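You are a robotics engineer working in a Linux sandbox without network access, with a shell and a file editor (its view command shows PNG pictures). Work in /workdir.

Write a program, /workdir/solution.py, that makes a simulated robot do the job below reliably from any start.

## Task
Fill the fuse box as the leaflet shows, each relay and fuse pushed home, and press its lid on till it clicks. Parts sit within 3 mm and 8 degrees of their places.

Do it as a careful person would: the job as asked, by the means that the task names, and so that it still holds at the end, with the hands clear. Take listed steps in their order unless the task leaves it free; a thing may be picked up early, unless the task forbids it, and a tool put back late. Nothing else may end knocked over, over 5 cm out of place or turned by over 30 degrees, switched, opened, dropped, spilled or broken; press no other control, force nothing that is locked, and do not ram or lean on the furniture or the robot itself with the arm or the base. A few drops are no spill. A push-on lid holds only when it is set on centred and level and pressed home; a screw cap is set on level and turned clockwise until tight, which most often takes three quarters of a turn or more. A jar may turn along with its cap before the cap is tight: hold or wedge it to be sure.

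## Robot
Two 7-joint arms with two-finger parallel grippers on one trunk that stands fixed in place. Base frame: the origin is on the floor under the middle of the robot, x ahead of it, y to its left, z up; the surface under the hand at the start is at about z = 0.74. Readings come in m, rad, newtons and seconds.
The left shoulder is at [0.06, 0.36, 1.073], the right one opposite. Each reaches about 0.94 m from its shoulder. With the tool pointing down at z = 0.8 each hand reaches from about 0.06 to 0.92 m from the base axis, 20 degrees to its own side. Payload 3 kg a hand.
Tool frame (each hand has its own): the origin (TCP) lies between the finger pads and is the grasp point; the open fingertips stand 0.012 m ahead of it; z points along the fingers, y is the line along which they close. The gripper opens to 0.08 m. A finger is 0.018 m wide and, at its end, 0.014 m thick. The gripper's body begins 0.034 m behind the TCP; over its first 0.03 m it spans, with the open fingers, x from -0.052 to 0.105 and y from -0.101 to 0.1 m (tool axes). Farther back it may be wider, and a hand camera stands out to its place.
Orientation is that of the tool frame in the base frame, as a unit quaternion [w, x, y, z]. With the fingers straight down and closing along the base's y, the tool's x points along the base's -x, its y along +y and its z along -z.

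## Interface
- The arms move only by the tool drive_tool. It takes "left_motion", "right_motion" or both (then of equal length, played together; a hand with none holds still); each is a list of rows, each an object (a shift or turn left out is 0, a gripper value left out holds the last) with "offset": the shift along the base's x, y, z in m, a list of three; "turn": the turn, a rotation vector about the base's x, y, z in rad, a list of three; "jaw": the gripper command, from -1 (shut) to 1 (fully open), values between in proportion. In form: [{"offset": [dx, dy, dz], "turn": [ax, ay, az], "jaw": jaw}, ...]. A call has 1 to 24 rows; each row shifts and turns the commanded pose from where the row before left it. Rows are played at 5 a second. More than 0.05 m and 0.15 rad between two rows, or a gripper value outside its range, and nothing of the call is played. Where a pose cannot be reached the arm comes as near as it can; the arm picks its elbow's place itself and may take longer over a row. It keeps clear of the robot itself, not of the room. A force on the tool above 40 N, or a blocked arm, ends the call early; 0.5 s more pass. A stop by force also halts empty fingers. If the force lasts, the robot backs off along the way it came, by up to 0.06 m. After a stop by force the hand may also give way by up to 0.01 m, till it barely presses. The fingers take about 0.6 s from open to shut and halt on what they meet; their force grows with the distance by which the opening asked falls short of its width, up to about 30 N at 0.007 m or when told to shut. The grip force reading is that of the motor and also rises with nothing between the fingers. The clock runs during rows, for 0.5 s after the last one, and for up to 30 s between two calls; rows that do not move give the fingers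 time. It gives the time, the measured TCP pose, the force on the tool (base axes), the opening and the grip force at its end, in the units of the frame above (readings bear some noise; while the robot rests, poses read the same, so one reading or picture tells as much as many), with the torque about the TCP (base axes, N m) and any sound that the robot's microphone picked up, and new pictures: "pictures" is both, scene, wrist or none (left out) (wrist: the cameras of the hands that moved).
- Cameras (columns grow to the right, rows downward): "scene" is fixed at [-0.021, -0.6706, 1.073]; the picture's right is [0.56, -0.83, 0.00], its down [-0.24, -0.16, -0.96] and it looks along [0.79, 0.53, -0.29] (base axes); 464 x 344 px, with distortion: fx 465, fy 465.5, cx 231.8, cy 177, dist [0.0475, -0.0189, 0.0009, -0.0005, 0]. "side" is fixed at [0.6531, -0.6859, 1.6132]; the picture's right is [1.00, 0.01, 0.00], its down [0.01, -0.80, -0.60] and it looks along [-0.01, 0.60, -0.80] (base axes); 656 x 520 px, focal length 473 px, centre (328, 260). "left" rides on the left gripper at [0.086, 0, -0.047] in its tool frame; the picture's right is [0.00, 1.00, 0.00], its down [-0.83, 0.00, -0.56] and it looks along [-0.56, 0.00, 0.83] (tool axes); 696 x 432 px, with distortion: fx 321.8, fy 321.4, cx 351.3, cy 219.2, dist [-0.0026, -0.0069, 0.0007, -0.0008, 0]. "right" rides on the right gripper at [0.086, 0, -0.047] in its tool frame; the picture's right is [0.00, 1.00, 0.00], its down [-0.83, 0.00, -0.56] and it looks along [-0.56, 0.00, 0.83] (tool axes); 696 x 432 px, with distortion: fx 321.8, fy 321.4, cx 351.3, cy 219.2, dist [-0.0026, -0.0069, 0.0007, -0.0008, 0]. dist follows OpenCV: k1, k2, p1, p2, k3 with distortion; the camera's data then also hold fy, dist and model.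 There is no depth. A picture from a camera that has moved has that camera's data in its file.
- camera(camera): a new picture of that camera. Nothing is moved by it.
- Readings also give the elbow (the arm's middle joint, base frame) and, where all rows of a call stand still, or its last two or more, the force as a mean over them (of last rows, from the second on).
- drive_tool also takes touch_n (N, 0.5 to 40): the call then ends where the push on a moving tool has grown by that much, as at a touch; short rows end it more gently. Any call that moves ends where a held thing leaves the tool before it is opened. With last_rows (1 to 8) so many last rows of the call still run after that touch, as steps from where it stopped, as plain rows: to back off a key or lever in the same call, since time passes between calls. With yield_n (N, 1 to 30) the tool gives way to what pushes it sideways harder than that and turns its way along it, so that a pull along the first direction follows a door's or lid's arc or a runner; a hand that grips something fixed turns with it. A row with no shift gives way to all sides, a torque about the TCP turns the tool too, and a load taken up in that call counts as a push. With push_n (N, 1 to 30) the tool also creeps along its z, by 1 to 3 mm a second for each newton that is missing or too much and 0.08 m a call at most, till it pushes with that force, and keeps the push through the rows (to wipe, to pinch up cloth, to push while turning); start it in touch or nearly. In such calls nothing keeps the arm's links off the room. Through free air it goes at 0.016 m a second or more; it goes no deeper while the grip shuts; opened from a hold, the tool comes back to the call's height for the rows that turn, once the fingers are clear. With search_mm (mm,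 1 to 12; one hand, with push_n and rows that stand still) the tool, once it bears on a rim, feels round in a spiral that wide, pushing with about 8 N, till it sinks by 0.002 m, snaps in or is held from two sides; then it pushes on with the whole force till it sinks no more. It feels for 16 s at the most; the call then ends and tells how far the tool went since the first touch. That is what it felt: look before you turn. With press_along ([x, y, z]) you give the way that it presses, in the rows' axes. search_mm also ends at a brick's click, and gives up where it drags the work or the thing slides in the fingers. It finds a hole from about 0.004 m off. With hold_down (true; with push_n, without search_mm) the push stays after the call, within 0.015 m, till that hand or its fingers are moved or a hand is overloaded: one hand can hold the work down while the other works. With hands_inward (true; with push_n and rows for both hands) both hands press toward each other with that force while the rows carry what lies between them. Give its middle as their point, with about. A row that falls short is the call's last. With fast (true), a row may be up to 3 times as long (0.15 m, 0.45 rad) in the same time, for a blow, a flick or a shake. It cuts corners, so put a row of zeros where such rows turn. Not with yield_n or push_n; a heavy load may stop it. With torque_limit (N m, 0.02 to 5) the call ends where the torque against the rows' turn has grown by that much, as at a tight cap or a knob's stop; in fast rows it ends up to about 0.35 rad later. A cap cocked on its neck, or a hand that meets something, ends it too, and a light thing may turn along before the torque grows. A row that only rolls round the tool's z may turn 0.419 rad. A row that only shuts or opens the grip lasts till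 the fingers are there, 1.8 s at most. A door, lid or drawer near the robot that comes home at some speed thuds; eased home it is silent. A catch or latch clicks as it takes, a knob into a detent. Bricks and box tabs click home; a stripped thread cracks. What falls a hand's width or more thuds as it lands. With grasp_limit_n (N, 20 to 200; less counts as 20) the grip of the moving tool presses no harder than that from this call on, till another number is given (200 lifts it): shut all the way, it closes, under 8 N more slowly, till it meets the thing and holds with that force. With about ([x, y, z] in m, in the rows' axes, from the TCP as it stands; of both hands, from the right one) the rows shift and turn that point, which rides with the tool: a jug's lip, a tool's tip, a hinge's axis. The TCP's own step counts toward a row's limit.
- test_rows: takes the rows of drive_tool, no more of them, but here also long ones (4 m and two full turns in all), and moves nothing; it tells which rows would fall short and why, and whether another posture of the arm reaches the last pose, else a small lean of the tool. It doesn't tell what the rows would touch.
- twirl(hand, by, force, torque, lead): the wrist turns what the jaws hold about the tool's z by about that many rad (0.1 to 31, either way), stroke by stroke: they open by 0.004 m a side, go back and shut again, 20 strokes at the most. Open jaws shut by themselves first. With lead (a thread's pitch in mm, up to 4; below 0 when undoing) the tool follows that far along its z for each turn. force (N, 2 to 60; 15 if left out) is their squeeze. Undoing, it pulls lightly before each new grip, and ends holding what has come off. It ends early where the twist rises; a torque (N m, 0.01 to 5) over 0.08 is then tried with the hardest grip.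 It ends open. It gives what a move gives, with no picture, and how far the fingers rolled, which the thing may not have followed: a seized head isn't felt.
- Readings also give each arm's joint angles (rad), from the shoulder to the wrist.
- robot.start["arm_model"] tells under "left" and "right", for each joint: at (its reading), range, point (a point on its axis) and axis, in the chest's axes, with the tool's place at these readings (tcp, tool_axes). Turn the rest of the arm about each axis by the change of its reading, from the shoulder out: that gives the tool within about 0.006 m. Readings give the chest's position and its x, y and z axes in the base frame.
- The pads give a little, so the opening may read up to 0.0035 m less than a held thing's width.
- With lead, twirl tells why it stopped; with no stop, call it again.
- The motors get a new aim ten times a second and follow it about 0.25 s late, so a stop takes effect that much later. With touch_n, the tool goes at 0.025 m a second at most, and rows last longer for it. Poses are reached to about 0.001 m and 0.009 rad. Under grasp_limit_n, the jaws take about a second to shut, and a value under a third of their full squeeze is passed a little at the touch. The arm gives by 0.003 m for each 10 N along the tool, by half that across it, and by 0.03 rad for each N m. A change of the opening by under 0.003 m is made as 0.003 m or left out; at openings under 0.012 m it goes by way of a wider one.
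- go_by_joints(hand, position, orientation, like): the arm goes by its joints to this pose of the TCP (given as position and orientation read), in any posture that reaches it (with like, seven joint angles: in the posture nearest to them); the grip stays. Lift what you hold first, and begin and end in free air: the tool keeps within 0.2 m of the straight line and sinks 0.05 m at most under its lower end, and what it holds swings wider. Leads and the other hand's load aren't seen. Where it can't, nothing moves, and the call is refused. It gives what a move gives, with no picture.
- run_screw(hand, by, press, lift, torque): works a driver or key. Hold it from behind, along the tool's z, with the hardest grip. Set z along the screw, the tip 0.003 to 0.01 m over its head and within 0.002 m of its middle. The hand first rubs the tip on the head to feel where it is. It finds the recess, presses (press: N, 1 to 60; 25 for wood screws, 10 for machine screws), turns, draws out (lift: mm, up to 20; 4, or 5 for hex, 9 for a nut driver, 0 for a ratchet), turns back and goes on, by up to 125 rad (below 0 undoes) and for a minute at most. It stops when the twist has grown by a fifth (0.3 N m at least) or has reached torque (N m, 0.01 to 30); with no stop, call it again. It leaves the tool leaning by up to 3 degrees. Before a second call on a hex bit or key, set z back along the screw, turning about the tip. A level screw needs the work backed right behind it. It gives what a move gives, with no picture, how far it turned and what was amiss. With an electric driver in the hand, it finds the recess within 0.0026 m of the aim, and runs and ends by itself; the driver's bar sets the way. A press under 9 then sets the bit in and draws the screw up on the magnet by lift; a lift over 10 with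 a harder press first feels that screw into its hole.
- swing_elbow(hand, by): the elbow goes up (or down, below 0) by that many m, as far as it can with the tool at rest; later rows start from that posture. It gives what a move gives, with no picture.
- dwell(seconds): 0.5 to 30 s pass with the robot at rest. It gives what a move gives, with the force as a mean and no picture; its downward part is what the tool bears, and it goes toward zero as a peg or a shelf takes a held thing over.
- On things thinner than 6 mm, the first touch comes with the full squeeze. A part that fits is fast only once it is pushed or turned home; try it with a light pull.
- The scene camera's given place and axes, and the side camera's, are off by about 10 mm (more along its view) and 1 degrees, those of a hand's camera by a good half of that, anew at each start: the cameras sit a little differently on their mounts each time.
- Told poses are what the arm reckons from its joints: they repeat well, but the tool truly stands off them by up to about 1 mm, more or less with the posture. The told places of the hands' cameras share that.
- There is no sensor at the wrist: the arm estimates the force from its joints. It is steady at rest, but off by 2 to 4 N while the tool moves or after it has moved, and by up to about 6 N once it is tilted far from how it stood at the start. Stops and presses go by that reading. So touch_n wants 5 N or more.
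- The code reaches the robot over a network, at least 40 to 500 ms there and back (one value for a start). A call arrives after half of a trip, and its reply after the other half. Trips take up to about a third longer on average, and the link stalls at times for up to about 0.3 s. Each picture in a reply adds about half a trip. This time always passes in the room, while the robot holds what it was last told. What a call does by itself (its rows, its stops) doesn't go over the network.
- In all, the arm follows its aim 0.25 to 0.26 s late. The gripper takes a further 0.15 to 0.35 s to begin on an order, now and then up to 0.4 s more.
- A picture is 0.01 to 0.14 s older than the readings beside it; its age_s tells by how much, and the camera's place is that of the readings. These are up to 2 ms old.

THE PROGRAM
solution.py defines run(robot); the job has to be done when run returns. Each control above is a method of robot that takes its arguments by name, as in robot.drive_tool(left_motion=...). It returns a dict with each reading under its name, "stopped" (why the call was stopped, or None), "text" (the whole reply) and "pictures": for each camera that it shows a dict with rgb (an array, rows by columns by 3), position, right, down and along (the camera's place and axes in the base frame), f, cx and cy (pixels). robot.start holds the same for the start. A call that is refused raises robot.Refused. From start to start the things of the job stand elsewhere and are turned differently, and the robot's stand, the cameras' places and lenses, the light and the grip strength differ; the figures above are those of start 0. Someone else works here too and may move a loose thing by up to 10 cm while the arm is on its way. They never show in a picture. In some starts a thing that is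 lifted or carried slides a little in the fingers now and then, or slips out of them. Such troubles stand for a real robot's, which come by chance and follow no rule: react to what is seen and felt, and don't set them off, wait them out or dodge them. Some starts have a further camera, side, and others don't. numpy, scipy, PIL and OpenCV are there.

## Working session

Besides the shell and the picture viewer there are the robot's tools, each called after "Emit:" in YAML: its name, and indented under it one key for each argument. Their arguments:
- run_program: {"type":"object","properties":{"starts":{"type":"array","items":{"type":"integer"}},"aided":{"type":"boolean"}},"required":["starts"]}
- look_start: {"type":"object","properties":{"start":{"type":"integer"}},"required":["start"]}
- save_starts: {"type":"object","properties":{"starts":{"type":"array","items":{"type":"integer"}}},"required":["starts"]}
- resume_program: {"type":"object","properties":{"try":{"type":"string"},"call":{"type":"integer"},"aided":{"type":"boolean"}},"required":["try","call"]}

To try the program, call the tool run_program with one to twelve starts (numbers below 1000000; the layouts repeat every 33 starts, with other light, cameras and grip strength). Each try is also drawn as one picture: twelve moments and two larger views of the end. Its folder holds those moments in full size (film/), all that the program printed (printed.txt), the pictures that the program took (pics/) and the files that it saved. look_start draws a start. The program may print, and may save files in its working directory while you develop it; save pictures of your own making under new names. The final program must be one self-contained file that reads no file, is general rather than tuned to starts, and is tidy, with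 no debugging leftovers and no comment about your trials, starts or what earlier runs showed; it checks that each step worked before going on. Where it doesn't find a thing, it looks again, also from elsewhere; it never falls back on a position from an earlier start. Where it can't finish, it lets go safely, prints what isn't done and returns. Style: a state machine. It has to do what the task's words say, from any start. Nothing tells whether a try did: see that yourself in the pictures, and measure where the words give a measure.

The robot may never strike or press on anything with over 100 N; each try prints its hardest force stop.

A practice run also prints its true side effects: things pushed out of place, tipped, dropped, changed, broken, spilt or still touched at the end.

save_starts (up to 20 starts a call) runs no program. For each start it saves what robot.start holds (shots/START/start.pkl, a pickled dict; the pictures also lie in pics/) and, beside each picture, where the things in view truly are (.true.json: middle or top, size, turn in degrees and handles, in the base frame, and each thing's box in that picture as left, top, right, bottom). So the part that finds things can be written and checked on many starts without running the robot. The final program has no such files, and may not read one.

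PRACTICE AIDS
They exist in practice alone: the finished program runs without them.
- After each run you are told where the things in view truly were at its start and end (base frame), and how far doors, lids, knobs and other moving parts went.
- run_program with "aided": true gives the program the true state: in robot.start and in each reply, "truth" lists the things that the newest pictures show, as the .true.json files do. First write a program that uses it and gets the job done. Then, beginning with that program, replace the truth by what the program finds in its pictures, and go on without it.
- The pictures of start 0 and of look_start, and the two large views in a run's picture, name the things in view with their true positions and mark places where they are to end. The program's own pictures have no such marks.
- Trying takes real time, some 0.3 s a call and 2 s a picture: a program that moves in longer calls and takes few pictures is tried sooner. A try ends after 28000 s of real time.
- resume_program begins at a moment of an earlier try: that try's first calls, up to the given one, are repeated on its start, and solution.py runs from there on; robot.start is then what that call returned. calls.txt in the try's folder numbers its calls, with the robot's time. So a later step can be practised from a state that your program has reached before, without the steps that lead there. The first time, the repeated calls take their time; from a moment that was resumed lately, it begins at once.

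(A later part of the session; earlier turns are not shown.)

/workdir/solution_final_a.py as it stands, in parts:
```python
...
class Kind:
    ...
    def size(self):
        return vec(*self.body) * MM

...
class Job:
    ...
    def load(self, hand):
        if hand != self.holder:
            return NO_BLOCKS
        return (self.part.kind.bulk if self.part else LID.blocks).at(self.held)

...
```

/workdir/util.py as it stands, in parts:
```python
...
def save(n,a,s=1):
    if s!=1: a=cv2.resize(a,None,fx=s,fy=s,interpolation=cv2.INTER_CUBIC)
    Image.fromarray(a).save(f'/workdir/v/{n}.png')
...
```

Emit:
run_program:
  starts: [136,137,138,139,140,141,142,143,144,145,146,147]

```text
start 136: the program ran to its end; ended at 1563 s after 891 calls; force stops 0; side effects: none; picture: runs/031_start136/film.png
truly, at the start (base frame, m): square relay middle [0.771, 0.251, 0.754], turned 25.0 degrees; square relay middle [0.788, -0.02, 0.754], turned -17.0 degrees; square relay middle [0.475, 0.297, 0.754], turned -91.0 degrees; square relay middle [0.447, 0.056, 0.754], turned 35.0 degrees; narrow relay middle [0.486, -0.024, 0.748], turned 167.0 degrees; narrow relay middle [0.781, 0.046, 0.748], turned 118.0 degrees; narrow relay middle [0.716, 0.116, 0.748], turned 87.0 degrees; cartridge fuse middle [0.616, -0.463, 0.746], turned 59.0 degrees; cartridge fuse middle [0.415, -0.247, 0.746], turned 131.0 degrees; cartridge fuse middle [0.627, -0.201, 0.752], turned -1.0 degrees; cartridge fuse middle [0.742, -0.401, 0.746], turned -112.0 degrees; cartridge fuse middle [0.48, -0.42, 0.746], turned -42.0 degrees; maxi fuse middle [0.493, -0.191, 0.744], turned 159.0 degrees; maxi fuse middle [0.789, -0.14, 0.744], turned 2.0 degrees; maxi fuse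 middle [0.442, -0.108, 0.744], turned 29.0 degrees; maxi fuse middle [0.45, -0.334, 0.744], turned 143.0 degrees
truly, at the end (base frame, m): square relay middle [0.679, -0.077, 0.798], turned -180.0 degrees; square relay middle [0.679, -0.131, 0.798], turned 180.0 degrees; square relay middle [0.679, 0.031, 0.798], turned 180.0 degrees; square relay middle [0.679, -0.023, 0.798], turned 180.0 degrees; narrow relay middle [0.635, 0.045, 0.798], turned -180.0 degrees; narrow relay middle [0.635, 0.016, 0.798], turned 0.0 degrees; narrow relay middle [0.635, -0.013, 0.798], turned 0.0 degrees; cartridge fuse middle [0.635, -0.121, 0.796], turned 180.0 degrees; cartridge fuse middle [0.635, -0.146, 0.795], turned 180.0 degrees; cartridge fuse middle [0.635, -0.096, 0.795], turned 180.0 degrees; cartridge fuse middle [0.635, -0.046, 0.796], turned -180.0 degrees; cartridge fuse middle [0.635, -0.071, 0.796], turned -180.0 degrees; maxi fuse middle [0.591, 0.04, 0.794], turned 180.0 degrees; maxi fuse middle [0.591, 0.004, 0.794], turned 180.0 degrees; maxi fuse middle [0.591, -0.104, 0.794], turned 180.0 degrees; maxi fuse middle [0.591, -0.068, 0.794], turned 180.0 degrees
All parts are pushed home and the lid is on.

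start 137: the program ran to its end; ended at 1666 s after 900 calls; force stops 0; side effects: none; picture: runs/031_start137/film.png
truly, at the start (base frame, m): square relay middle [0.461, 0.307, 0.754], turned -42.0 degrees; square relay middle [0.753, -0.002, 0.754], turned -175.0 degrees; square relay middle [0.722, 0.128, 0.754], turned 14.0 degrees; square relay middle [0.454, -0.04, 0.754], turned 17.0 degrees; narrow relay middle [0.752, 0.185, 0.748], turned -157.0 degrees; narrow relay middle [0.41, 0.06, 0.748], turned -117.0 degrees; narrow relay middle [0.481, 0.03, 0.752], turned 3.0 degrees; cartridge fuse middle [0.441, -0.096, 0.746], turned 37.0 degrees; cartridge fuse middle [0.598, -0.199, 0.746], turned -171.0 degrees; cartridge fuse middle [0.743, -0.066, 0.746], turned -17.0 degrees; cartridge fuse middle [0.557, -0.198, 0.747], turned -99.0 degrees; cartridge fuse middle [0.485, -0.438, 0.746], turned 26.0 degrees; maxi fuse middle [0.655, -0.458, 0.744], turned -92.0 degrees; maxi fuse middle [0.456, -0.371, 0.744], turned 99.0 degrees; maxi fuse middle [0.465, -0.21, 0.744], turned -130.0 degrees; maxi fuse middle [0.411, -0.182, 0.744], turned 0.0 degrees
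truly, at the end (base frame, m): square relay middle [0.629, -0.077, 0.798], turned -180.0 degrees; square relay middle [0.629, -0.131, 0.798], turned 180.0 degrees; square relay middle [0.629, 0.031, 0.798], turned 180.0 degrees; square relay middle [0.629, -0.023, 0.798], turned 180.0 degrees; narrow relay middle [0.585, 0.045, 0.798], turned 180.0 degrees; narrow relay middle [0.585, 0.016, 0.798], turned 0.0 degrees; narrow relay middle [0.585, -0.013, 0.798], turned 0.0 degrees; cartridge fuse middle [0.585, -0.121, 0.795], turned 180.0 degrees; cartridge fuse middle [0.585, -0.146, 0.796], turned 180.0 degrees; cartridge fuse middle [0.585, -0.096, 0.796], turned 180.0 degrees; cartridge fuse middle [0.585, -0.046, 0.796], turned 180.0 degrees; cartridge fuse middle [0.585, -0.071, 0.796], turned 180.0 degrees; maxi fuse middle [0.541, 0.04, 0.794], turned 180.0 degrees; maxi fuse middle [0.541, 0.004, 0.794], turned 180.0 degrees; maxi fuse middle [0.541, -0.104, 0.794], turned 180.0 degrees; maxi fuse middle [0.541, -0.068, 0.794], turned 180.0 degrees
All parts are pushed home and the lid is on.

start 138: the program ran to its end; ended at 1749 s after 970 calls; force stops 1, the hardest at 40 N; side effects: none; picture: runs/031_start138/film.png
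truly, at the start (base frame, m): square relay middle [0.346, 0.258, 0.754], turned 40.0 degrees; square relay middle [0.722, 0.007, 0.754], turned -136.0 degrees; square relay middle [0.498, 0.414, 0.754], turned 75.0 degrees; square relay middle [0.476, 0.237, 0.754], turned 59.0 degrees; narrow relay middle [0.721, 0.111, 0.748], turned -101.0 degrees; narrow relay middle [0.681, 0.38, 0.748], turned 49.0 degrees; narrow relay middle [0.734, 0.252, 0.748], turned 27.0 degrees; cartridge fuse middle [0.638, -0.149, 0.746], turned 171.0 degrees; cartridge fuse middle [0.46, -0.143, 0.746], turned -78.0 degrees; cartridge fuse middle [0.58, -0.368, 0.747], turned -66.0 degrees; cartridge fuse middle [0.716, -0.147, 0.746], turned 179.0 degrees; cartridge fuse middle [0.51, -0.264, 0.746], turned -88.0 degrees; maxi fuse middle [0.445, 0.017, 0.744], turned -125.0 degrees; maxi fuse middle [0.368, -0.189, 0.744], turned 44.0 degrees; maxi fuse middle [0.73, -0.036, 0.744], turned -108.0 degrees; maxi fuse middle [0.736, 0.064, 0.744], turned 176.0 degrees
truly, at the end (base frame, m): square relay middle [0.629, -0.027, 0.798], turned -180.0 degrees; square relay middle [0.629, -0.081, 0.798], turned -180.0 degrees; square relay middle [0.629, 0.081, 0.798], turned -180.0 degrees; square relay middle [0.629, 0.027, 0.798], turned -180.0 degrees; narrow relay middle [0.585, 0.095, 0.798], turned 1.0 degrees; narrow relay middle [0.585, 0.066, 0.798], turned 0.0 degrees; narrow relay middle [0.585, 0.037, 0.798], turned 0.0 degrees; cartridge fuse middle [0.585, 0.004, 0.796], turned -180.0 degrees; cartridge fuse middle [0.585, -0.021, 0.796], turned -179.0 degrees; cartridge fuse middle [0.585, -0.046, 0.795], turned 0.0 degrees; cartridge fuse middle [0.585, -0.071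, 0.795], turned 180.0 degrees; cartridge fuse middle [0.585, -0.096, 0.796], turned -179.0 degrees; maxi fuse middle [0.541, 0.09, 0.794], turned -180.0 degrees; maxi fuse middle [0.541, 0.054, 0.794], turned -180.0 degrees; maxi fuse middle [0.541, -0.054, 0.794], turned -180.0 degrees; maxi fuse middle [0.541, -0.018, 0.794], turned -180.0 degrees
All parts are pushed home and the lid is on.

start 139: the program ran to its end; ended at 1680 s after 890 calls; force stops 0; side effects: none; picture: runs/031_start139/film.png
truly, at the start (base frame, m): square relay middle [0.714, 0.296, 0.754], turned 91.0 degrees; square relay middle [0.747, 0.136, 0.754], turned 57.0 degrees; square relay middle [0.468, 0.365, 0.754], turned 15.0 degrees; square relay middle [0.715, 0.207, 0.754], turned 114.0 degrees; narrow relay middle [0.711, 0.446, 0.748], turned -116.0 degrees; narrow relay middle [0.741, 0.004, 0.748], turned -118.0 degrees; narrow relay middle [0.472, 0.164, 0.748], turned -91.0 degrees; cartridge fuse middle [0.745, -0.047, 0.746], turned -126.0 degrees; cartridge fuse middle [0.487, -0.252, 0.746], turned -86.0 degrees; cartridge fuse middle [0.698, -0.01, 0.747], turned -11.0 degrees; cartridge fuse middle [0.513, -0.103, 0.746], turned -159.0 degrees; cartridge fuse middle [0.554, -0.321, 0.747], turned -68.0 degrees; maxi fuse middle [0.659, -0.383, 0.744], turned 34.0 degrees; maxi fuse middle [0.637, -0.103, 0.749], turned -113.0 degrees; maxi fuse middle [0.415, -0.129, 0.744], turned 24.0 degrees; maxi fuse middle [0.425, 0.056, 0.744], turned -36.0 degrees
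truly, at the end (base frame, m): square relay middle [0.628, 0.023, 0.798], turned -180.0 degrees; square relay middle [0.628, -0.031, 0.798], turned -180.0 degrees; square relay middle [0.629, 0.131, 0.798], turned 179.0 degrees; square relay middle [0.628, 0.077, 0.798], turned 180.0 degrees; narrow relay middle [0.584, 0.087, 0.798], turned -180.0 degrees; narrow relay middle [0.584, 0.116, 0.798], turned 180.0 degrees; narrow relay middle [0.584, 0.145, 0.798], turned 0.0 degrees; cartridge fuse middle [0.584, 0.054, 0.795], turned -180.0 degrees; cartridge fuse middle [0.584, 0.029, 0.796], turned -180.0 degrees; cartridge fuse middle [0.584, 0.004, 0.795], turned 0.0 degrees; cartridge fuse middle [0.584, -0.021, 0.795], turned -180.0 degrees; cartridge fuse middle [0.584, -0.046, 0.796], turned 180.0 degrees; maxi fuse middle [0.54, 0.14, 0.794], turned 180.0 degrees; maxi fuse middle [0.54, 0.104, 0.794], turned 180.0 degrees; maxi fuse middle [0.54, -0.004, 0.794], turned 180.0 degrees; maxi fuse middle [0.54, 0.032, 0.794], turned 180.0 degrees
All parts are pushed home and the lid is on.

start 140: the program ran to its end; ended at 1621 s after 953 calls; force stops 0; side effects: none; picture: runs/031_start140/film.png
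truly, at the start (base frame, m): square relay middle [0.796, 0.249, 0.754], turned 171.0 degrees; square relay middle [0.792, 0.145, 0.754], turned 139.0 degrees; square relay middle [0.468, 0.18, 0.754], turned 70.0 degrees; square relay middle [0.585, 0.54, 0.754], turned -53.0 degrees; narrow relay middle [0.719, 0.49, 0.748], turned 128.0 degrees; narrow relay middle [0.583, 0.252, 0.752], turned -126.0 degrees; narrow relay middle [0.444, 0.242, 0.748], turned 43.0 degrees; cartridge fuse middle [0.624, -0.337, 0.746], turned -142.0 degrees; cartridge fuse middle [0.723, -0.265, 0.746], turned -18.0 degrees; cartridge fuse middle [0.682, -0.055, 0.747], turned -90.0 degrees; cartridge fuse middle [0.54, -0.105, 0.746], turned 9.0 degrees; cartridge fuse middle [0.735, -0.069, 0.746], turned 37.0 degrees; maxi fuse middle [0.501, -0.019, 0.744], turned 161.0 degrees; maxi fuse middle [0.478, -0.137, 0.744], turned -53.0 degrees; maxi fuse middle [0.627, -0.059, 0.748], turned 90.0 degrees; maxi fuse middle [0.785, 0.005, 0.744], turned 21.0 degrees
truly, at the end (base frame, m): square relay middle [0.679, 0.18, 0.798], turned 180.0 degrees; square relay middle [0.679, 0.018, 0.798], turned 179.0 degrees; square relay middle [0.679, 0.072, 0.798], turned 180.0 degrees; square relay middle [0.679, 0.126, 0.798], turned 180.0 degrees; narrow relay middle [0.635, 0.137, 0.798], turned 0.0 degrees; narrow relay middle [0.635, 0.166, 0.798], turned -180.0 degrees; narrow relay middle [0.635, 0.195, 0.798], turned 180.0 degrees; cartridge fuse middle [0.635, 0.029, 0.795], turned 180.0 degrees; cartridge fuse middle [0.635, 0.004, 0.796], turned 180.0 degrees; cartridge fuse middle [0.635, 0.054, 0.796], turned 0.0 degrees; cartridge fuse middle [0.635, 0.103, 0.796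], turned -180.0 degrees; cartridge fuse middle [0.635, 0.079, 0.795], turned 180.0 degrees; maxi fuse middle [0.591, 0.19, 0.794], turned 180.0 degrees; maxi fuse middle [0.591, 0.154, 0.794], turned 180.0 degrees; maxi fuse middle [0.591, 0.046, 0.794], turned 180.0 degrees; maxi fuse middle [0.591, 0.081, 0.794], turned 180.0 degrees
All parts are pushed home and the lid is on.

start 141: the program ran to its end; ended at 1840 s after 908 calls; force stops 1, the hardest at 40 N; side effects: none; picture: runs/031_start141/film.png
truly, at the start (base frame, m): square relay middle [0.535, 0.147, 0.754], turned 104.0 degrees; square relay middle [0.792, 0.185, 0.754], turned 99.0 degrees; square relay middle [0.596, 0.373, 0.754], turned 68.0 degrees; square relay middle [0.715, 0.358, 0.754], turned -146.0 degrees; narrow relay middle [0.784, 0.101, 0.748], turned 65.0 degrees; narrow relay middle [0.561, 0.245, 0.748], turned 38.0 degrees; narrow relay middle [0.465, 0.15, 0.748], turned 114.0 degrees; cartridge fuse middle [0.555, -0.405, 0.746], turned -96.0 degrees; cartridge fuse middle [0.489, 0.031, 0.746], turned -33.0 degrees; cartridge fuse middle [0.513, -0.36, 0.746], turned -5.0 degrees; cartridge fuse middle [0.764, -0.39, 0.746], turned -102.0 degrees; cartridge fuse middle [0.759, -0.281, 0.746], turned 67.0 degrees; maxi fuse middle [0.63, -0.2, 0.749], turned -107.0 degrees; maxi fuse middle [0.812, -0.061, 0.744], turned -122.0 degrees; maxi fuse middle [0.771, -0.475, 0.744], turned 72.0 degrees; maxi fuse middle [0.537, -0.277, 0.744], turned -31.0 degrees
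truly, at the end (base frame, m): square relay middle [0.679, 0.031, 0.798], turned 180.0 degrees; square relay middle [0.679, -0.131, 0.798], turned -90.0 degrees; square relay middle [0.679, -0.077, 0.798], turned -180.0 degrees; square relay middle [0.679, -0.023, 0.798], turned -180.0 degrees; narrow relay middle [0.635, -0.013, 0.798], turned 0.0 degrees; narrow relay middle [0.635, 0.017, 0.798], turned 0.0 degrees; narrow relay middle [0.635, 0.045, 0.798], turned 0.0 degrees; cartridge fuse middle [0.635, -0.046, 0.795], turned 180.0 degrees; cartridge fuse middle [0.635, -0.071, 0.796], turned 180.0 degrees; cartridge fuse middle [0.635, -0.096, 0.796], turned 180.0 degrees; cartridge fuse middle [0.635, -0.121, 0.796], turned -180.0 degrees; cartridge fuse middle [0.635, -0.146, 0.796], turned 180.0 degrees; maxi fuse middle [0.591, 0.04, 0.794], turned 180.0 degrees; maxi fuse middle [0.591, 0.004, 0.794], turned 180.0 degrees; maxi fuse middle [0.591, -0.104, 0.794], turned 180.0 degrees; maxi fuse middle [0.591, -0.068, 0.794], turned 180.0 degrees
All parts are pushed home and the lid is on.

start 142: the program ran to its end; ended at 1731 s after 903 calls; force stops 0; side effects: none; picture: runs/031_start142/film.png
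truly, at the start (base frame, m): square relay middle [0.659, 0.331, 0.754], turned -114.0 degrees; square relay middle [0.801, 0.058, 0.754], turned -78.0 degrees; square relay middle [0.836, -0.137, 0.754], turned 51.0 degrees; square relay middle [0.496, 0.043, 0.754], turned 94.0 degrees; narrow relay middle [0.516, 0.248, 0.748], turned -48.0 degrees; narrow relay middle [0.653, 0.103, 0.75], turned -104.0 degrees; narrow relay middle [0.818, 0.229, 0.748], turned 62.0 degrees; cartridge fuse middle [0.583, -0.139, 0.746], turned -58.0 degrees; cartridge fuse middle [0.546, 0.0, 0.746], turned -100.0 degrees; cartridge fuse middle [0.597, -0.352, 0.746], turned 122.0 degrees; cartridge fuse middle [0.69, -0.491, 0.746], turned 56.0 degrees; cartridge fuse middle [0.599, -0.406, 0.746], turned 127.0 degrees; maxi fuse middle [0.49, -0.092, 0.744], turned -62.0 degrees; maxi fuse middle [0.664, -0.199, 0.749], turned -90.0 degrees; maxi fuse middle [0.765, -0.415, 0.744], turned -113.0 degrees; maxi fuse middle [0.825, -0.021, 0.744], turned -53.0 degrees
truly, at the end (base frame, m): square relay middle [0.73, 0.031, 0.798], turned -180.0 degrees; square relay middle [0.73, -0.131, 0.798], turned 180.0 degrees; square relay middle [0.73, -0.077, 0.798], turned -180.0 degrees; square relay middle [0.73, -0.023, 0.798], turned 180.0 degrees; narrow relay middle [0.686, 0.045, 0.798], turned 0.0 degrees; narrow relay middle [0.686, 0.016, 0.798], turned 0.0 degrees; narrow relay middle [0.686, -0.013, 0.798], turned 0.0 degrees; cartridge fuse middle [0.686, -0.046, 0.796], turned -180.0 degrees; cartridge fuse middle [0.686, -0.146, 0.795], turned 180.0 degrees; cartridge fuse middle [0.686, -0.096, 0.795], turned 180.0 degrees; cartridge fuse middle [0.686, -0.121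, 0.795], turned 180.0 degrees; cartridge fuse middle [0.686, -0.071, 0.796], turned -180.0 degrees; maxi fuse middle [0.642, 0.04, 0.794], turned 180.0 degrees; maxi fuse middle [0.642, 0.004, 0.794], turned 180.0 degrees; maxi fuse middle [0.642, -0.032, 0.794], turned 180.0 degrees; maxi fuse middle [0.642, -0.068, 0.794], turned 180.0 degrees
All parts are pushed home and the lid is on.

start 143: the program ran to its end; ended at 1899 s after 899 calls; force stops 0; side effects: none; picture: runs/031_start143/film.png
truly, at the start (base frame, m): square relay middle [0.359, 0.032, 0.754], turned 171.0 degrees; square relay middle [0.705, 0.057, 0.754], turned 154.0 degrees; square relay middle [0.702, 0.226, 0.754], turned -9.0 degrees; square relay middle [0.71, -0.115, 0.754], turned -107.0 degrees; narrow relay middle [0.49, 0.202, 0.748], turned 164.0 degrees; narrow relay middle [0.724, -0.057, 0.748], turned -101.0 degrees; narrow relay middle [0.414, 0.058, 0.748], turned -172.0 degrees; cartridge fuse middle [0.498, -0.317, 0.746], turned 26.0 degrees; cartridge fuse middle [0.427, -0.144, 0.746], turned 58.0 degrees; cartridge fuse middle [0.463, -0.268, 0.746], turned 53.0 degrees; cartridge fuse middle [0.835, -0.254, 0.746], turned -70.0 degrees; cartridge fuse middle [0.7, -0.242, 0.747], turned -41.0 degrees; maxi fuse middle [0.362, -0.209, 0.744], turned 142.0 degrees; maxi fuse middle [0.497, -0.5, 0.744], turned -116.0 degrees; maxi fuse middle [0.591, -0.256, 0.747], turned 90.0 degrees; maxi fuse middle [0.708, -0.175, 0.744], turned 166.0 degrees
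truly, at the end (base frame, m): square relay middle [0.629, -0.019, 0.798], turned 180.0 degrees; square relay middle [0.629, -0.073, 0.798], turned -180.0 degrees; square relay middle [0.629, -0.127, 0.798], turned -180.0 degrees; square relay middle [0.629, -0.181, 0.798], turned -180.0 degrees; narrow relay middle [0.585, -0.063, 0.798], turned 0.0 degrees; narrow relay middle [0.585, -0.034, 0.798], turned 0.0 degrees; narrow relay middle [0.585, -0.005, 0.798], turned 180.0 degrees; cartridge fuse middle [0.585, -0.171, 0.796], turned 180.0 degrees; cartridge fuse middle [0.585, -0.121, 0.795], turned 179.0 degrees; cartridge fuse middle [0.585, -0.146, 0.796], turned 180.0 degrees; cartridge fuse middle [0.585, -0.096, 0.795], turned 180.0 degrees; cartridge fuse middle [0.585, -0.196, 0.795], turned 179.0 degrees; maxi fuse middle [0.541, -0.01, 0.794], turned 180.0 degrees; maxi fuse middle [0.541, -0.046, 0.795], turned 180.0 degrees; maxi fuse middle [0.541, -0.154, 0.794], turned 180.0 degrees; maxi fuse middle [0.541, -0.118, 0.794], turned 180.0 degrees
All parts are pushed home and the lid is on.

start 144: the program ran to its end; ended at 1695 s after 991 calls; force stops 0; side effects: none; picture: runs/031_start144/film.png
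truly, at the start (base frame, m): square relay middle [0.735, 0.193, 0.754], turned -23.0 degrees; square relay middle [0.751, -0.195, 0.754], turned -85.0 degrees; square relay middle [0.751, -0.052, 0.754], turned 90.0 degrees; square relay middle [0.758, 0.022, 0.754], turned 62.0 degrees; narrow relay middle [0.434, 0.287, 0.748], turned 123.0 degrees; narrow relay middle [0.699, -0.026, 0.748], turned -52.0 degrees; narrow relay middle [0.602, 0.309, 0.748], turned -8.0 degrees; cartridge fuse middle [0.479, -0.497, 0.746], turned 115.0 degrees; cartridge fuse middle [0.461, -0.136, 0.746], turned 95.0 degrees; cartridge fuse middle [0.607, -0.445, 0.75], turned -110.0 degrees; cartridge fuse middle [0.499, -0.366, 0.746], turned 68.0 degrees; cartridge fuse middle [0.447, -0.41, 0.746], turned 128.0 degrees; maxi fuse middle [0.711, -0.137, 0.744], turned -54.0 degrees; maxi fuse middle [0.659, -0.258, 0.748], turned 13.0 degrees; maxi fuse middle [0.424, -0.363, 0.744], turned 174.0 degrees; maxi fuse middle [0.458, -0.283, 0.744], turned -81.0 degrees
truly, at the end (base frame, m): square relay middle [0.629, -0.02, 0.798], turned -180.0 degrees; square relay middle [0.629, -0.074, 0.798], turned -180.0 degrees; square relay middle [0.629, -0.128, 0.798], turned -180.0 degrees; square relay middle [0.629, -0.182, 0.798], turned -180.0 degrees; narrow relay middle [0.585, -0.006, 0.798], turned 0.0 degrees; narrow relay middle [0.585, -0.034, 0.798], turned 0.0 degrees; narrow relay middle [0.585, -0.064, 0.798], turned 0.0 degrees; cartridge fuse middle [0.585, -0.097, 0.795], turned -180.0 degrees; cartridge fuse middle [0.585, -0.197, 0.796], turned 180.0 degrees; cartridge fuse middle [0.585, -0.147, 0.795], turned -180.0 degrees; cartridge fuse middle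 [0.585, -0.172, 0.796], turned -180.0 degrees; cartridge fuse middle [0.585, -0.122, 0.796], turned -180.0 degrees; maxi fuse middle [0.541, -0.011, 0.794], turned -180.0 degrees; maxi fuse middle [0.541, -0.047, 0.794], turned -180.0 degrees; maxi fuse middle [0.541, -0.155, 0.794], turned 0.0 degrees; maxi fuse middle [0.541, -0.119, 0.794], turned -180.0 degrees
All parts are pushed home and the lid is on.

start 145: the program ran to its end; ended at 1551 s after 875 calls; force stops 0; side effects: none; picture: runs/031_start145/film.png
truly, at the start (base frame, m): square relay middle [0.713, 0.213, 0.754], turned 52.0 degrees; square relay middle [0.431, 0.033, 0.754], turned -16.0 degrees; square relay middle [0.448, 0.094, 0.754], turned 171.0 degrees; square relay middle [0.685, 0.124, 0.754], turned -171.0 degrees; narrow relay middle [0.721, 0.033, 0.748], turned 62.0 degrees; narrow relay middle [0.617, 0.335, 0.748], turned -122.0 degrees; narrow relay middle [0.742, 0.092, 0.748], turned -153.0 degrees; cartridge fuse middle [0.593, -0.469, 0.746], turned 139.0 degrees; cartridge fuse middle [0.477, -0.45, 0.746], turned 35.0 degrees; cartridge fuse middle [0.39, -0.265, 0.746], turned -33.0 degrees; cartridge fuse middle [0.796, -0.184, 0.746], turned 7.0 degrees; cartridge fuse middle [0.41, -0.158, 0.746], turned 36.0 degrees; maxi fuse middle [0.515, -0.198, 0.747], turned -94.0 degrees; maxi fuse middle [0.754, -0.262, 0.744], turned 100.0 degrees; maxi fuse middle [0.562, -0.201, 0.749], turned 92.0 degrees; maxi fuse middle [0.734, -0.082, 0.744], turned -105.0 degrees
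truly, at the end (base frame, m): square relay middle [0.629, 0.031, 0.798], turned 180.0 degrees; square relay middle [0.629, -0.023, 0.798], turned 180.0 degrees; square relay middle [0.629, -0.077, 0.798], turned 180.0 degrees; square relay middle [0.629, -0.131, 0.798], turned 180.0 degrees; narrow relay middle [0.585, 0.045, 0.798], turned 0.0 degrees; narrow relay middle [0.585, 0.016, 0.798], turned 180.0 degrees; narrow relay middle [0.585, -0.013, 0.798], turned 0.0 degrees; cartridge fuse middle [0.585, -0.121, 0.796], turned -180.0 degrees; cartridge fuse middle [0.585, -0.146, 0.796], turned -180.0 degrees; cartridge fuse middle [0.585, -0.096, 0.796], turned -180.0 degrees; cartridge fuse middle [0.585, -0.046, 0.796], turned -180.0 degrees; cartridge fuse middle [0.585, -0.071, 0.796], turned 180.0 degrees; maxi fuse middle [0.541, 0.04, 0.794], turned 180.0 degrees; maxi fuse middle [0.541, 0.004, 0.794], turned 180.0 degrees; maxi fuse middle [0.541, -0.104, 0.794], turned 0.0 degrees; maxi fuse middle [0.541, -0.068, 0.794], turned 180.0 degrees
All parts are pushed home and the lid is on.

start 146: the program ran to its end; ended at 1773 s after 1033 calls; force stops 1, the hardest at 40 N; side effects: none; picture: runs/031_start146/film.png
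truly, at the start (base frame, m): square relay middle [0.748, 0.244, 0.754], turned -72.0 degrees; square relay middle [0.768, 0.322, 0.754], turned -149.0 degrees; square relay middle [0.749, 0.169, 0.754], turned 95.0 degrees; square relay middle [0.428, 0.371, 0.754], turned -75.0 degrees; narrow relay middle [0.702, 0.353, 0.748], turned 134.0 degrees; narrow relay middle [0.679, 0.227, 0.748], turned 20.0 degrees; narrow relay middle [0.457, 0.216, 0.748], turned 66.0 degrees; cartridge fuse middle [0.727, -0.325, 0.746], turned -112.0 degrees; cartridge fuse middle [0.515, -0.174, 0.746], turned 72.0 degrees; cartridge fuse middle [0.341, -0.299, 0.746], turned 11.0 degrees; cartridge fuse middle [0.84, -0.15, 0.746], turned -90.0 degrees; cartridge fuse middle [0.691, -0.044, 0.746], turned -111.0 degrees; maxi fuse middle [0.728, -0.113, 0.744], turned -74.0 degrees; maxi fuse middle [0.458, -0.222, 0.744], turned -105.0 degrees; maxi fuse middle [0.759, -0.027, 0.744], turned 50.0 degrees; maxi fuse middle [0.54, -0.396, 0.744], turned -44.0 degrees
truly, at the end (base frame, m): square relay middle [0.629, 0.081, 0.798], turned -180.0 degrees; square relay middle [0.629, 0.027, 0.798], turned 180.0 degrees; square relay middle [0.629, -0.027, 0.798], turned 180.0 degrees; square relay middle [0.629, -0.081, 0.798], turned -180.0 degrees; narrow relay middle [0.585, 0.037, 0.798], turned 180.0 degrees; narrow relay middle [0.585, 0.066, 0.798], turned 0.0 degrees; narrow relay middle [0.585, 0.095, 0.798], turned 0.0 degrees; cartridge fuse middle [0.585, -0.071, 0.796], turned 0.0 degrees; cartridge fuse middle [0.585, -0.021, 0.796], turned 180.0 degrees; cartridge fuse middle [0.585, -0.046, 0.795], turned 180.0 degrees; cartridge fuse middle [0.585, 0.004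, 0.795], turned 180.0 degrees; cartridge fuse middle [0.585, -0.096, 0.795], turned 0.0 degrees; maxi fuse middle [0.541, 0.09, 0.794], turned 180.0 degrees; maxi fuse middle [0.541, 0.054, 0.794], turned 180.0 degrees; maxi fuse middle [0.541, -0.054, 0.794], turned 180.0 degrees; maxi fuse middle [0.541, -0.018, 0.794], turned 180.0 degrees
All parts are pushed home and the lid is on.

start 147: the program ran to its end; ended at 1954 s after 1050 calls; force stops 0; side effects: none; picture: runs/031_start147/film.png
truly, at the start (base frame, m): square relay middle [0.719, 0.188, 0.754], turned -168.0 degrees; square relay middle [0.611, 0.202, 0.76], turned 90.0 degrees; square relay middle [0.598, 0.41, 0.757], turned 124.0 degrees; square relay middle [0.733, 0.048, 0.754], turned -170.0 degrees; narrow relay middle [0.487, 0.387, 0.748], turned -10.0 degrees; narrow relay middle [0.441, 0.168, 0.748], turned -58.0 degrees; narrow relay middle [0.707, 0.244, 0.748], turned 95.0 degrees; cartridge fuse middle [0.376, 0.005, 0.746], turned 25.0 degrees; cartridge fuse middle [0.436, -0.244, 0.746], turned -6.0 degrees; cartridge fuse middle [0.417, 0.005, 0.746], turned -78.0 degrees; cartridge fuse middle [0.703, -0.272, 0.746], turned 2.0 degrees; cartridge fuse middle [0.673, -0.373, 0.746], turned 92.0 degrees; maxi fuse middle [0.745, -0.372, 0.744], turned 68.0 degrees; maxi fuse middle [0.671, -0.104, 0.748], turned -34.0 degrees; maxi fuse middle [0.735, 0.124, 0.744], turned -123.0 degrees; maxi fuse middle [0.556, -0.346, 0.744], turned -57.0 degrees
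truly, at the end (base frame, m): square relay middle [0.629, 0.131, 0.798], turned -180.0 degrees; square relay middle [0.63, -0.031, 0.798], turned -180.0 degrees; square relay middle [0.629, 0.023, 0.798], turned -180.0 degrees; square relay middle [0.629, 0.077, 0.798], turned -180.0 degrees; narrow relay middle [0.585, 0.087, 0.798], turned 0.0 degrees; narrow relay middle [0.585, 0.116, 0.798], turned 0.0 degrees; narrow relay middle [0.585, 0.145, 0.798], turned 0.0 degrees; cartridge fuse middle [0.585, 0.029, 0.796], turned 0.0 degrees; cartridge fuse middle [0.585, 0.004, 0.796], turned -180.0 degrees; cartridge fuse middle [0.586, -0.021, 0.796], turned -180.0 degrees; cartridge fuse middle [0.586, -0.046, 0.795], turned -180.0 degrees; maxi fuse middle [0.541, 0.14, 0.794], turned -180.0 degrees; maxi fuse middle [0.541, 0.104, 0.794], turned 0.0 degrees; maxi fuse middle [0.541, 0.068, 0.794], turned -180.0 degrees; maxi fuse middle [0.541, 0.032, 0.794], turned -180.0 degrees; maxi fuse middle [0.541, -0.004, 0.794], turned -180.0 degrees
All parts are pushed home and the lid is on.
```

```bash
cd /workdir && head -3 runs/031_start147/calls.txt; cut -d' ' -f4- runs/031_start147/calls.txt | sort | uniq -c | sort -rn | head; python - <<'P'
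from PIL import Image, ImageDraw
import glob
out=Image.new('RGB',(4*440,3*330))
for i,s in enumerate(range(136,148)):
    f=sorted(glob.glob(f'runs/031_start{s}/film/11_*'))[0]
    im=Image.open(f).convert('RGB'); print(s,im.size,end=' ')
    im=im.resize((440,int(440*im.size[1]/im.size[0])),Image.LANCZOS)
    ImageDraw.Draw(im).text((3,3),str(s),fill='yellow')
    out.paste(im,((i%4)*440,(i//4)*330))
out.save('v/a.png')
P
```

```text
1 2.6 s drive_tool
2 2.8 s camera
3 3.0 s camera
    844 drive_tool
    181 camera
     25 go_by_joints
136 (640, 400) 137 (640, 400) 138 (640, 400) 139 (640, 400) 140 (640, 400) 141 (640, 400) 142 (640, 400) 143 (640, 400) 144 (640, 400) 145 (640, 400) 146 (640, 400) 147 (640, 400) 
```

View /workdir/v/a.png

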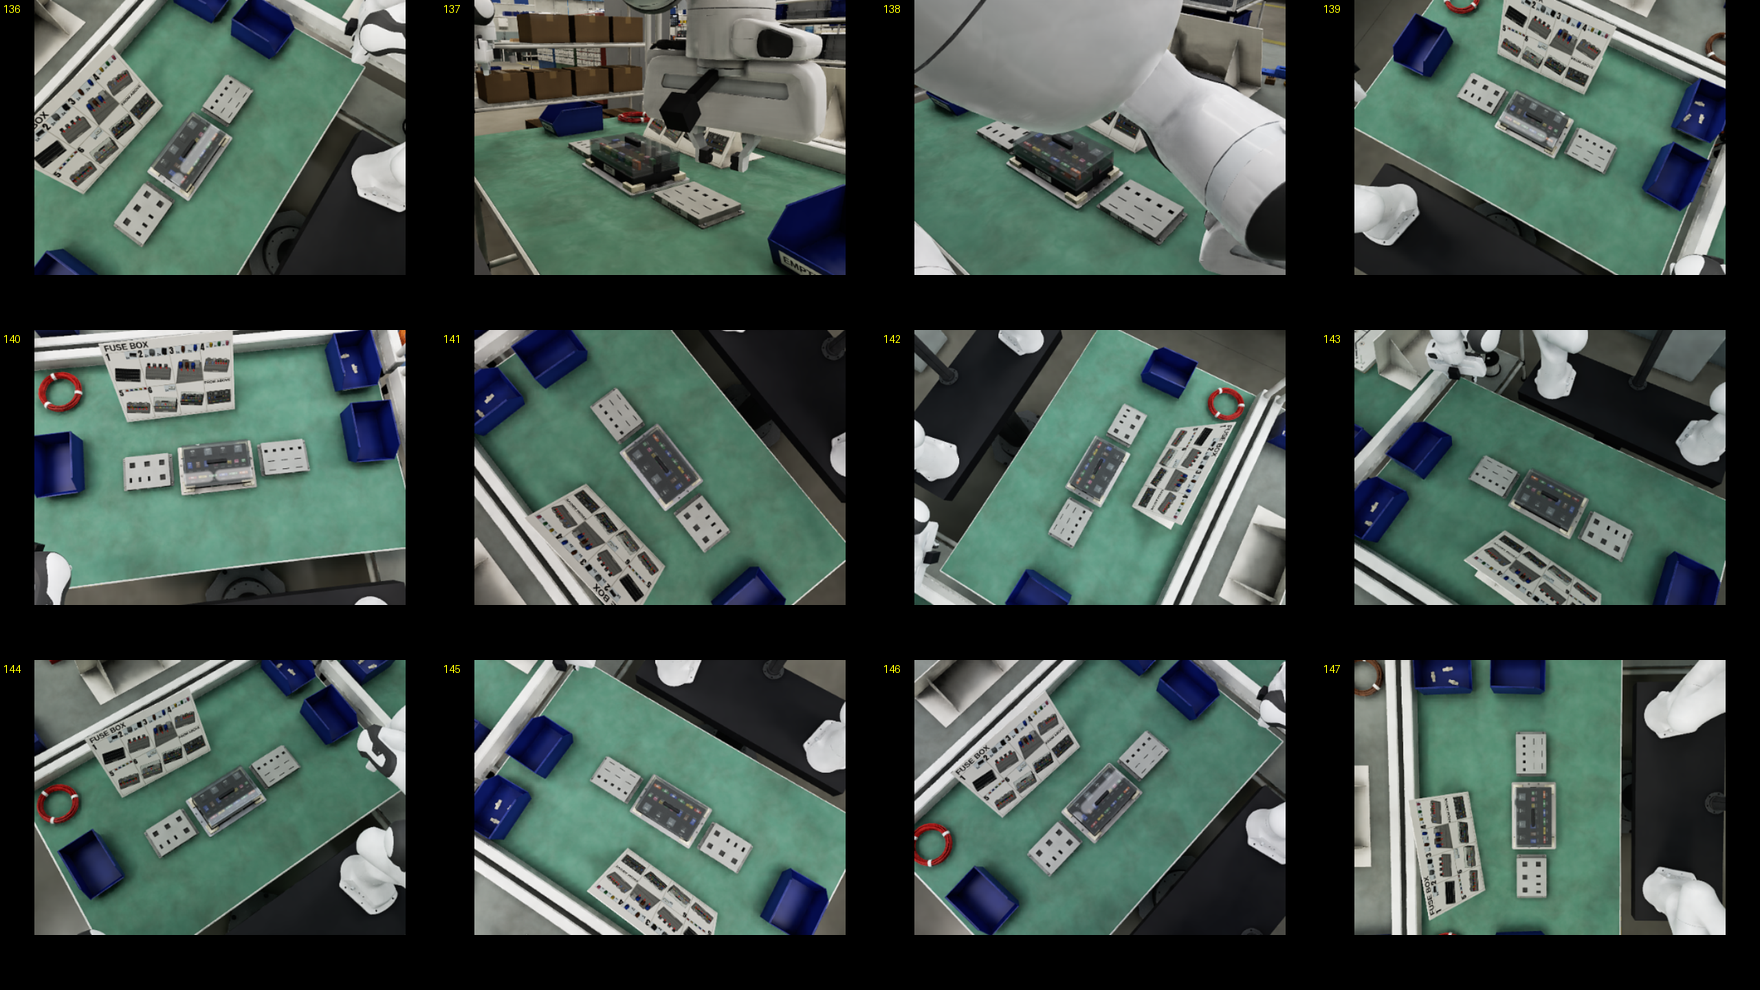

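```bash
cd /workdir && cat > chk.py <<'P'
import sys,glob,json,re
import numpy as np, cv2
from PIL import Image, ImageDraw
run=sys.argv[1]; centres=eval(sys.argv[2])
out=Image.new('RGB',(3*600,((len(centres)+2)//3)*380))
for i,(s,(bx,by)) in enumerate(centres.items()):
    fs=sorted(glob.glob(f'runs/{run}_start{s}/pics/*t.json'),key=lambda f:int(f.split('/')[-1].split('_')[0]))
    X,Y=np.meshgrid(bx+np.linspace(.092,-.092,370),by+np.linspace(.145,-.145,590),indexing='ij')
    P=np.stack([X,Y,np.full_like(X,.808)],-1)
    acc=None
    cands=[]
    for k,f in enumerate(fs[-14:]):
        c=json.load(open(f)); R=np.array([c['right'],c['down'],c['along']]).T
        q=(P-np.array(c['position']))@R
        uv=q[...,:2]/np.maximum(q[...,2:],1e-3)*c['f']+[c['cx'],c['cy']]
        ok=((q[...,2]>0.02)&(uv[...,0]>0)&(uv[...,0]<695)&(uv[...,1]>0)&(uv[...,1]<400))[50:-50,60:-60].mean()
        cands.append((ok>0.93,k if ok>0.93 else ok,f,uv))
    _,_,f,uv=max(cands,key=lambda c:c[:2])
    im=cv2.remap(np.asarray(Image.open(f[:-5]+'.png').convert('RGB')),uv.astype(np.float32),None,cv2.INTER_CUBIC)
    im=Image.fromarray(im); ImageDraw.Draw(im).text((3,3),f'{s} {f.split("/")[-1]} of {fs[-1].split("/")[-1]}',fill='yellow')
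    out.paste(im,((i%3)*600,(i//3)*380))
out.save('v/a.png')
P
python chk.py 031 "{136:(.635,-.05),137:(.585,-.05),138:(.585,0),139:(.584,.05),140:(.635,.1),141:(.635,-.05),142:(.686,-.05),143:(.585,-.1),144:(.585,-.1),145:(.585,-.05),146:(.585,0),147:(.585,.05)}"
```

```text
(no output)
```

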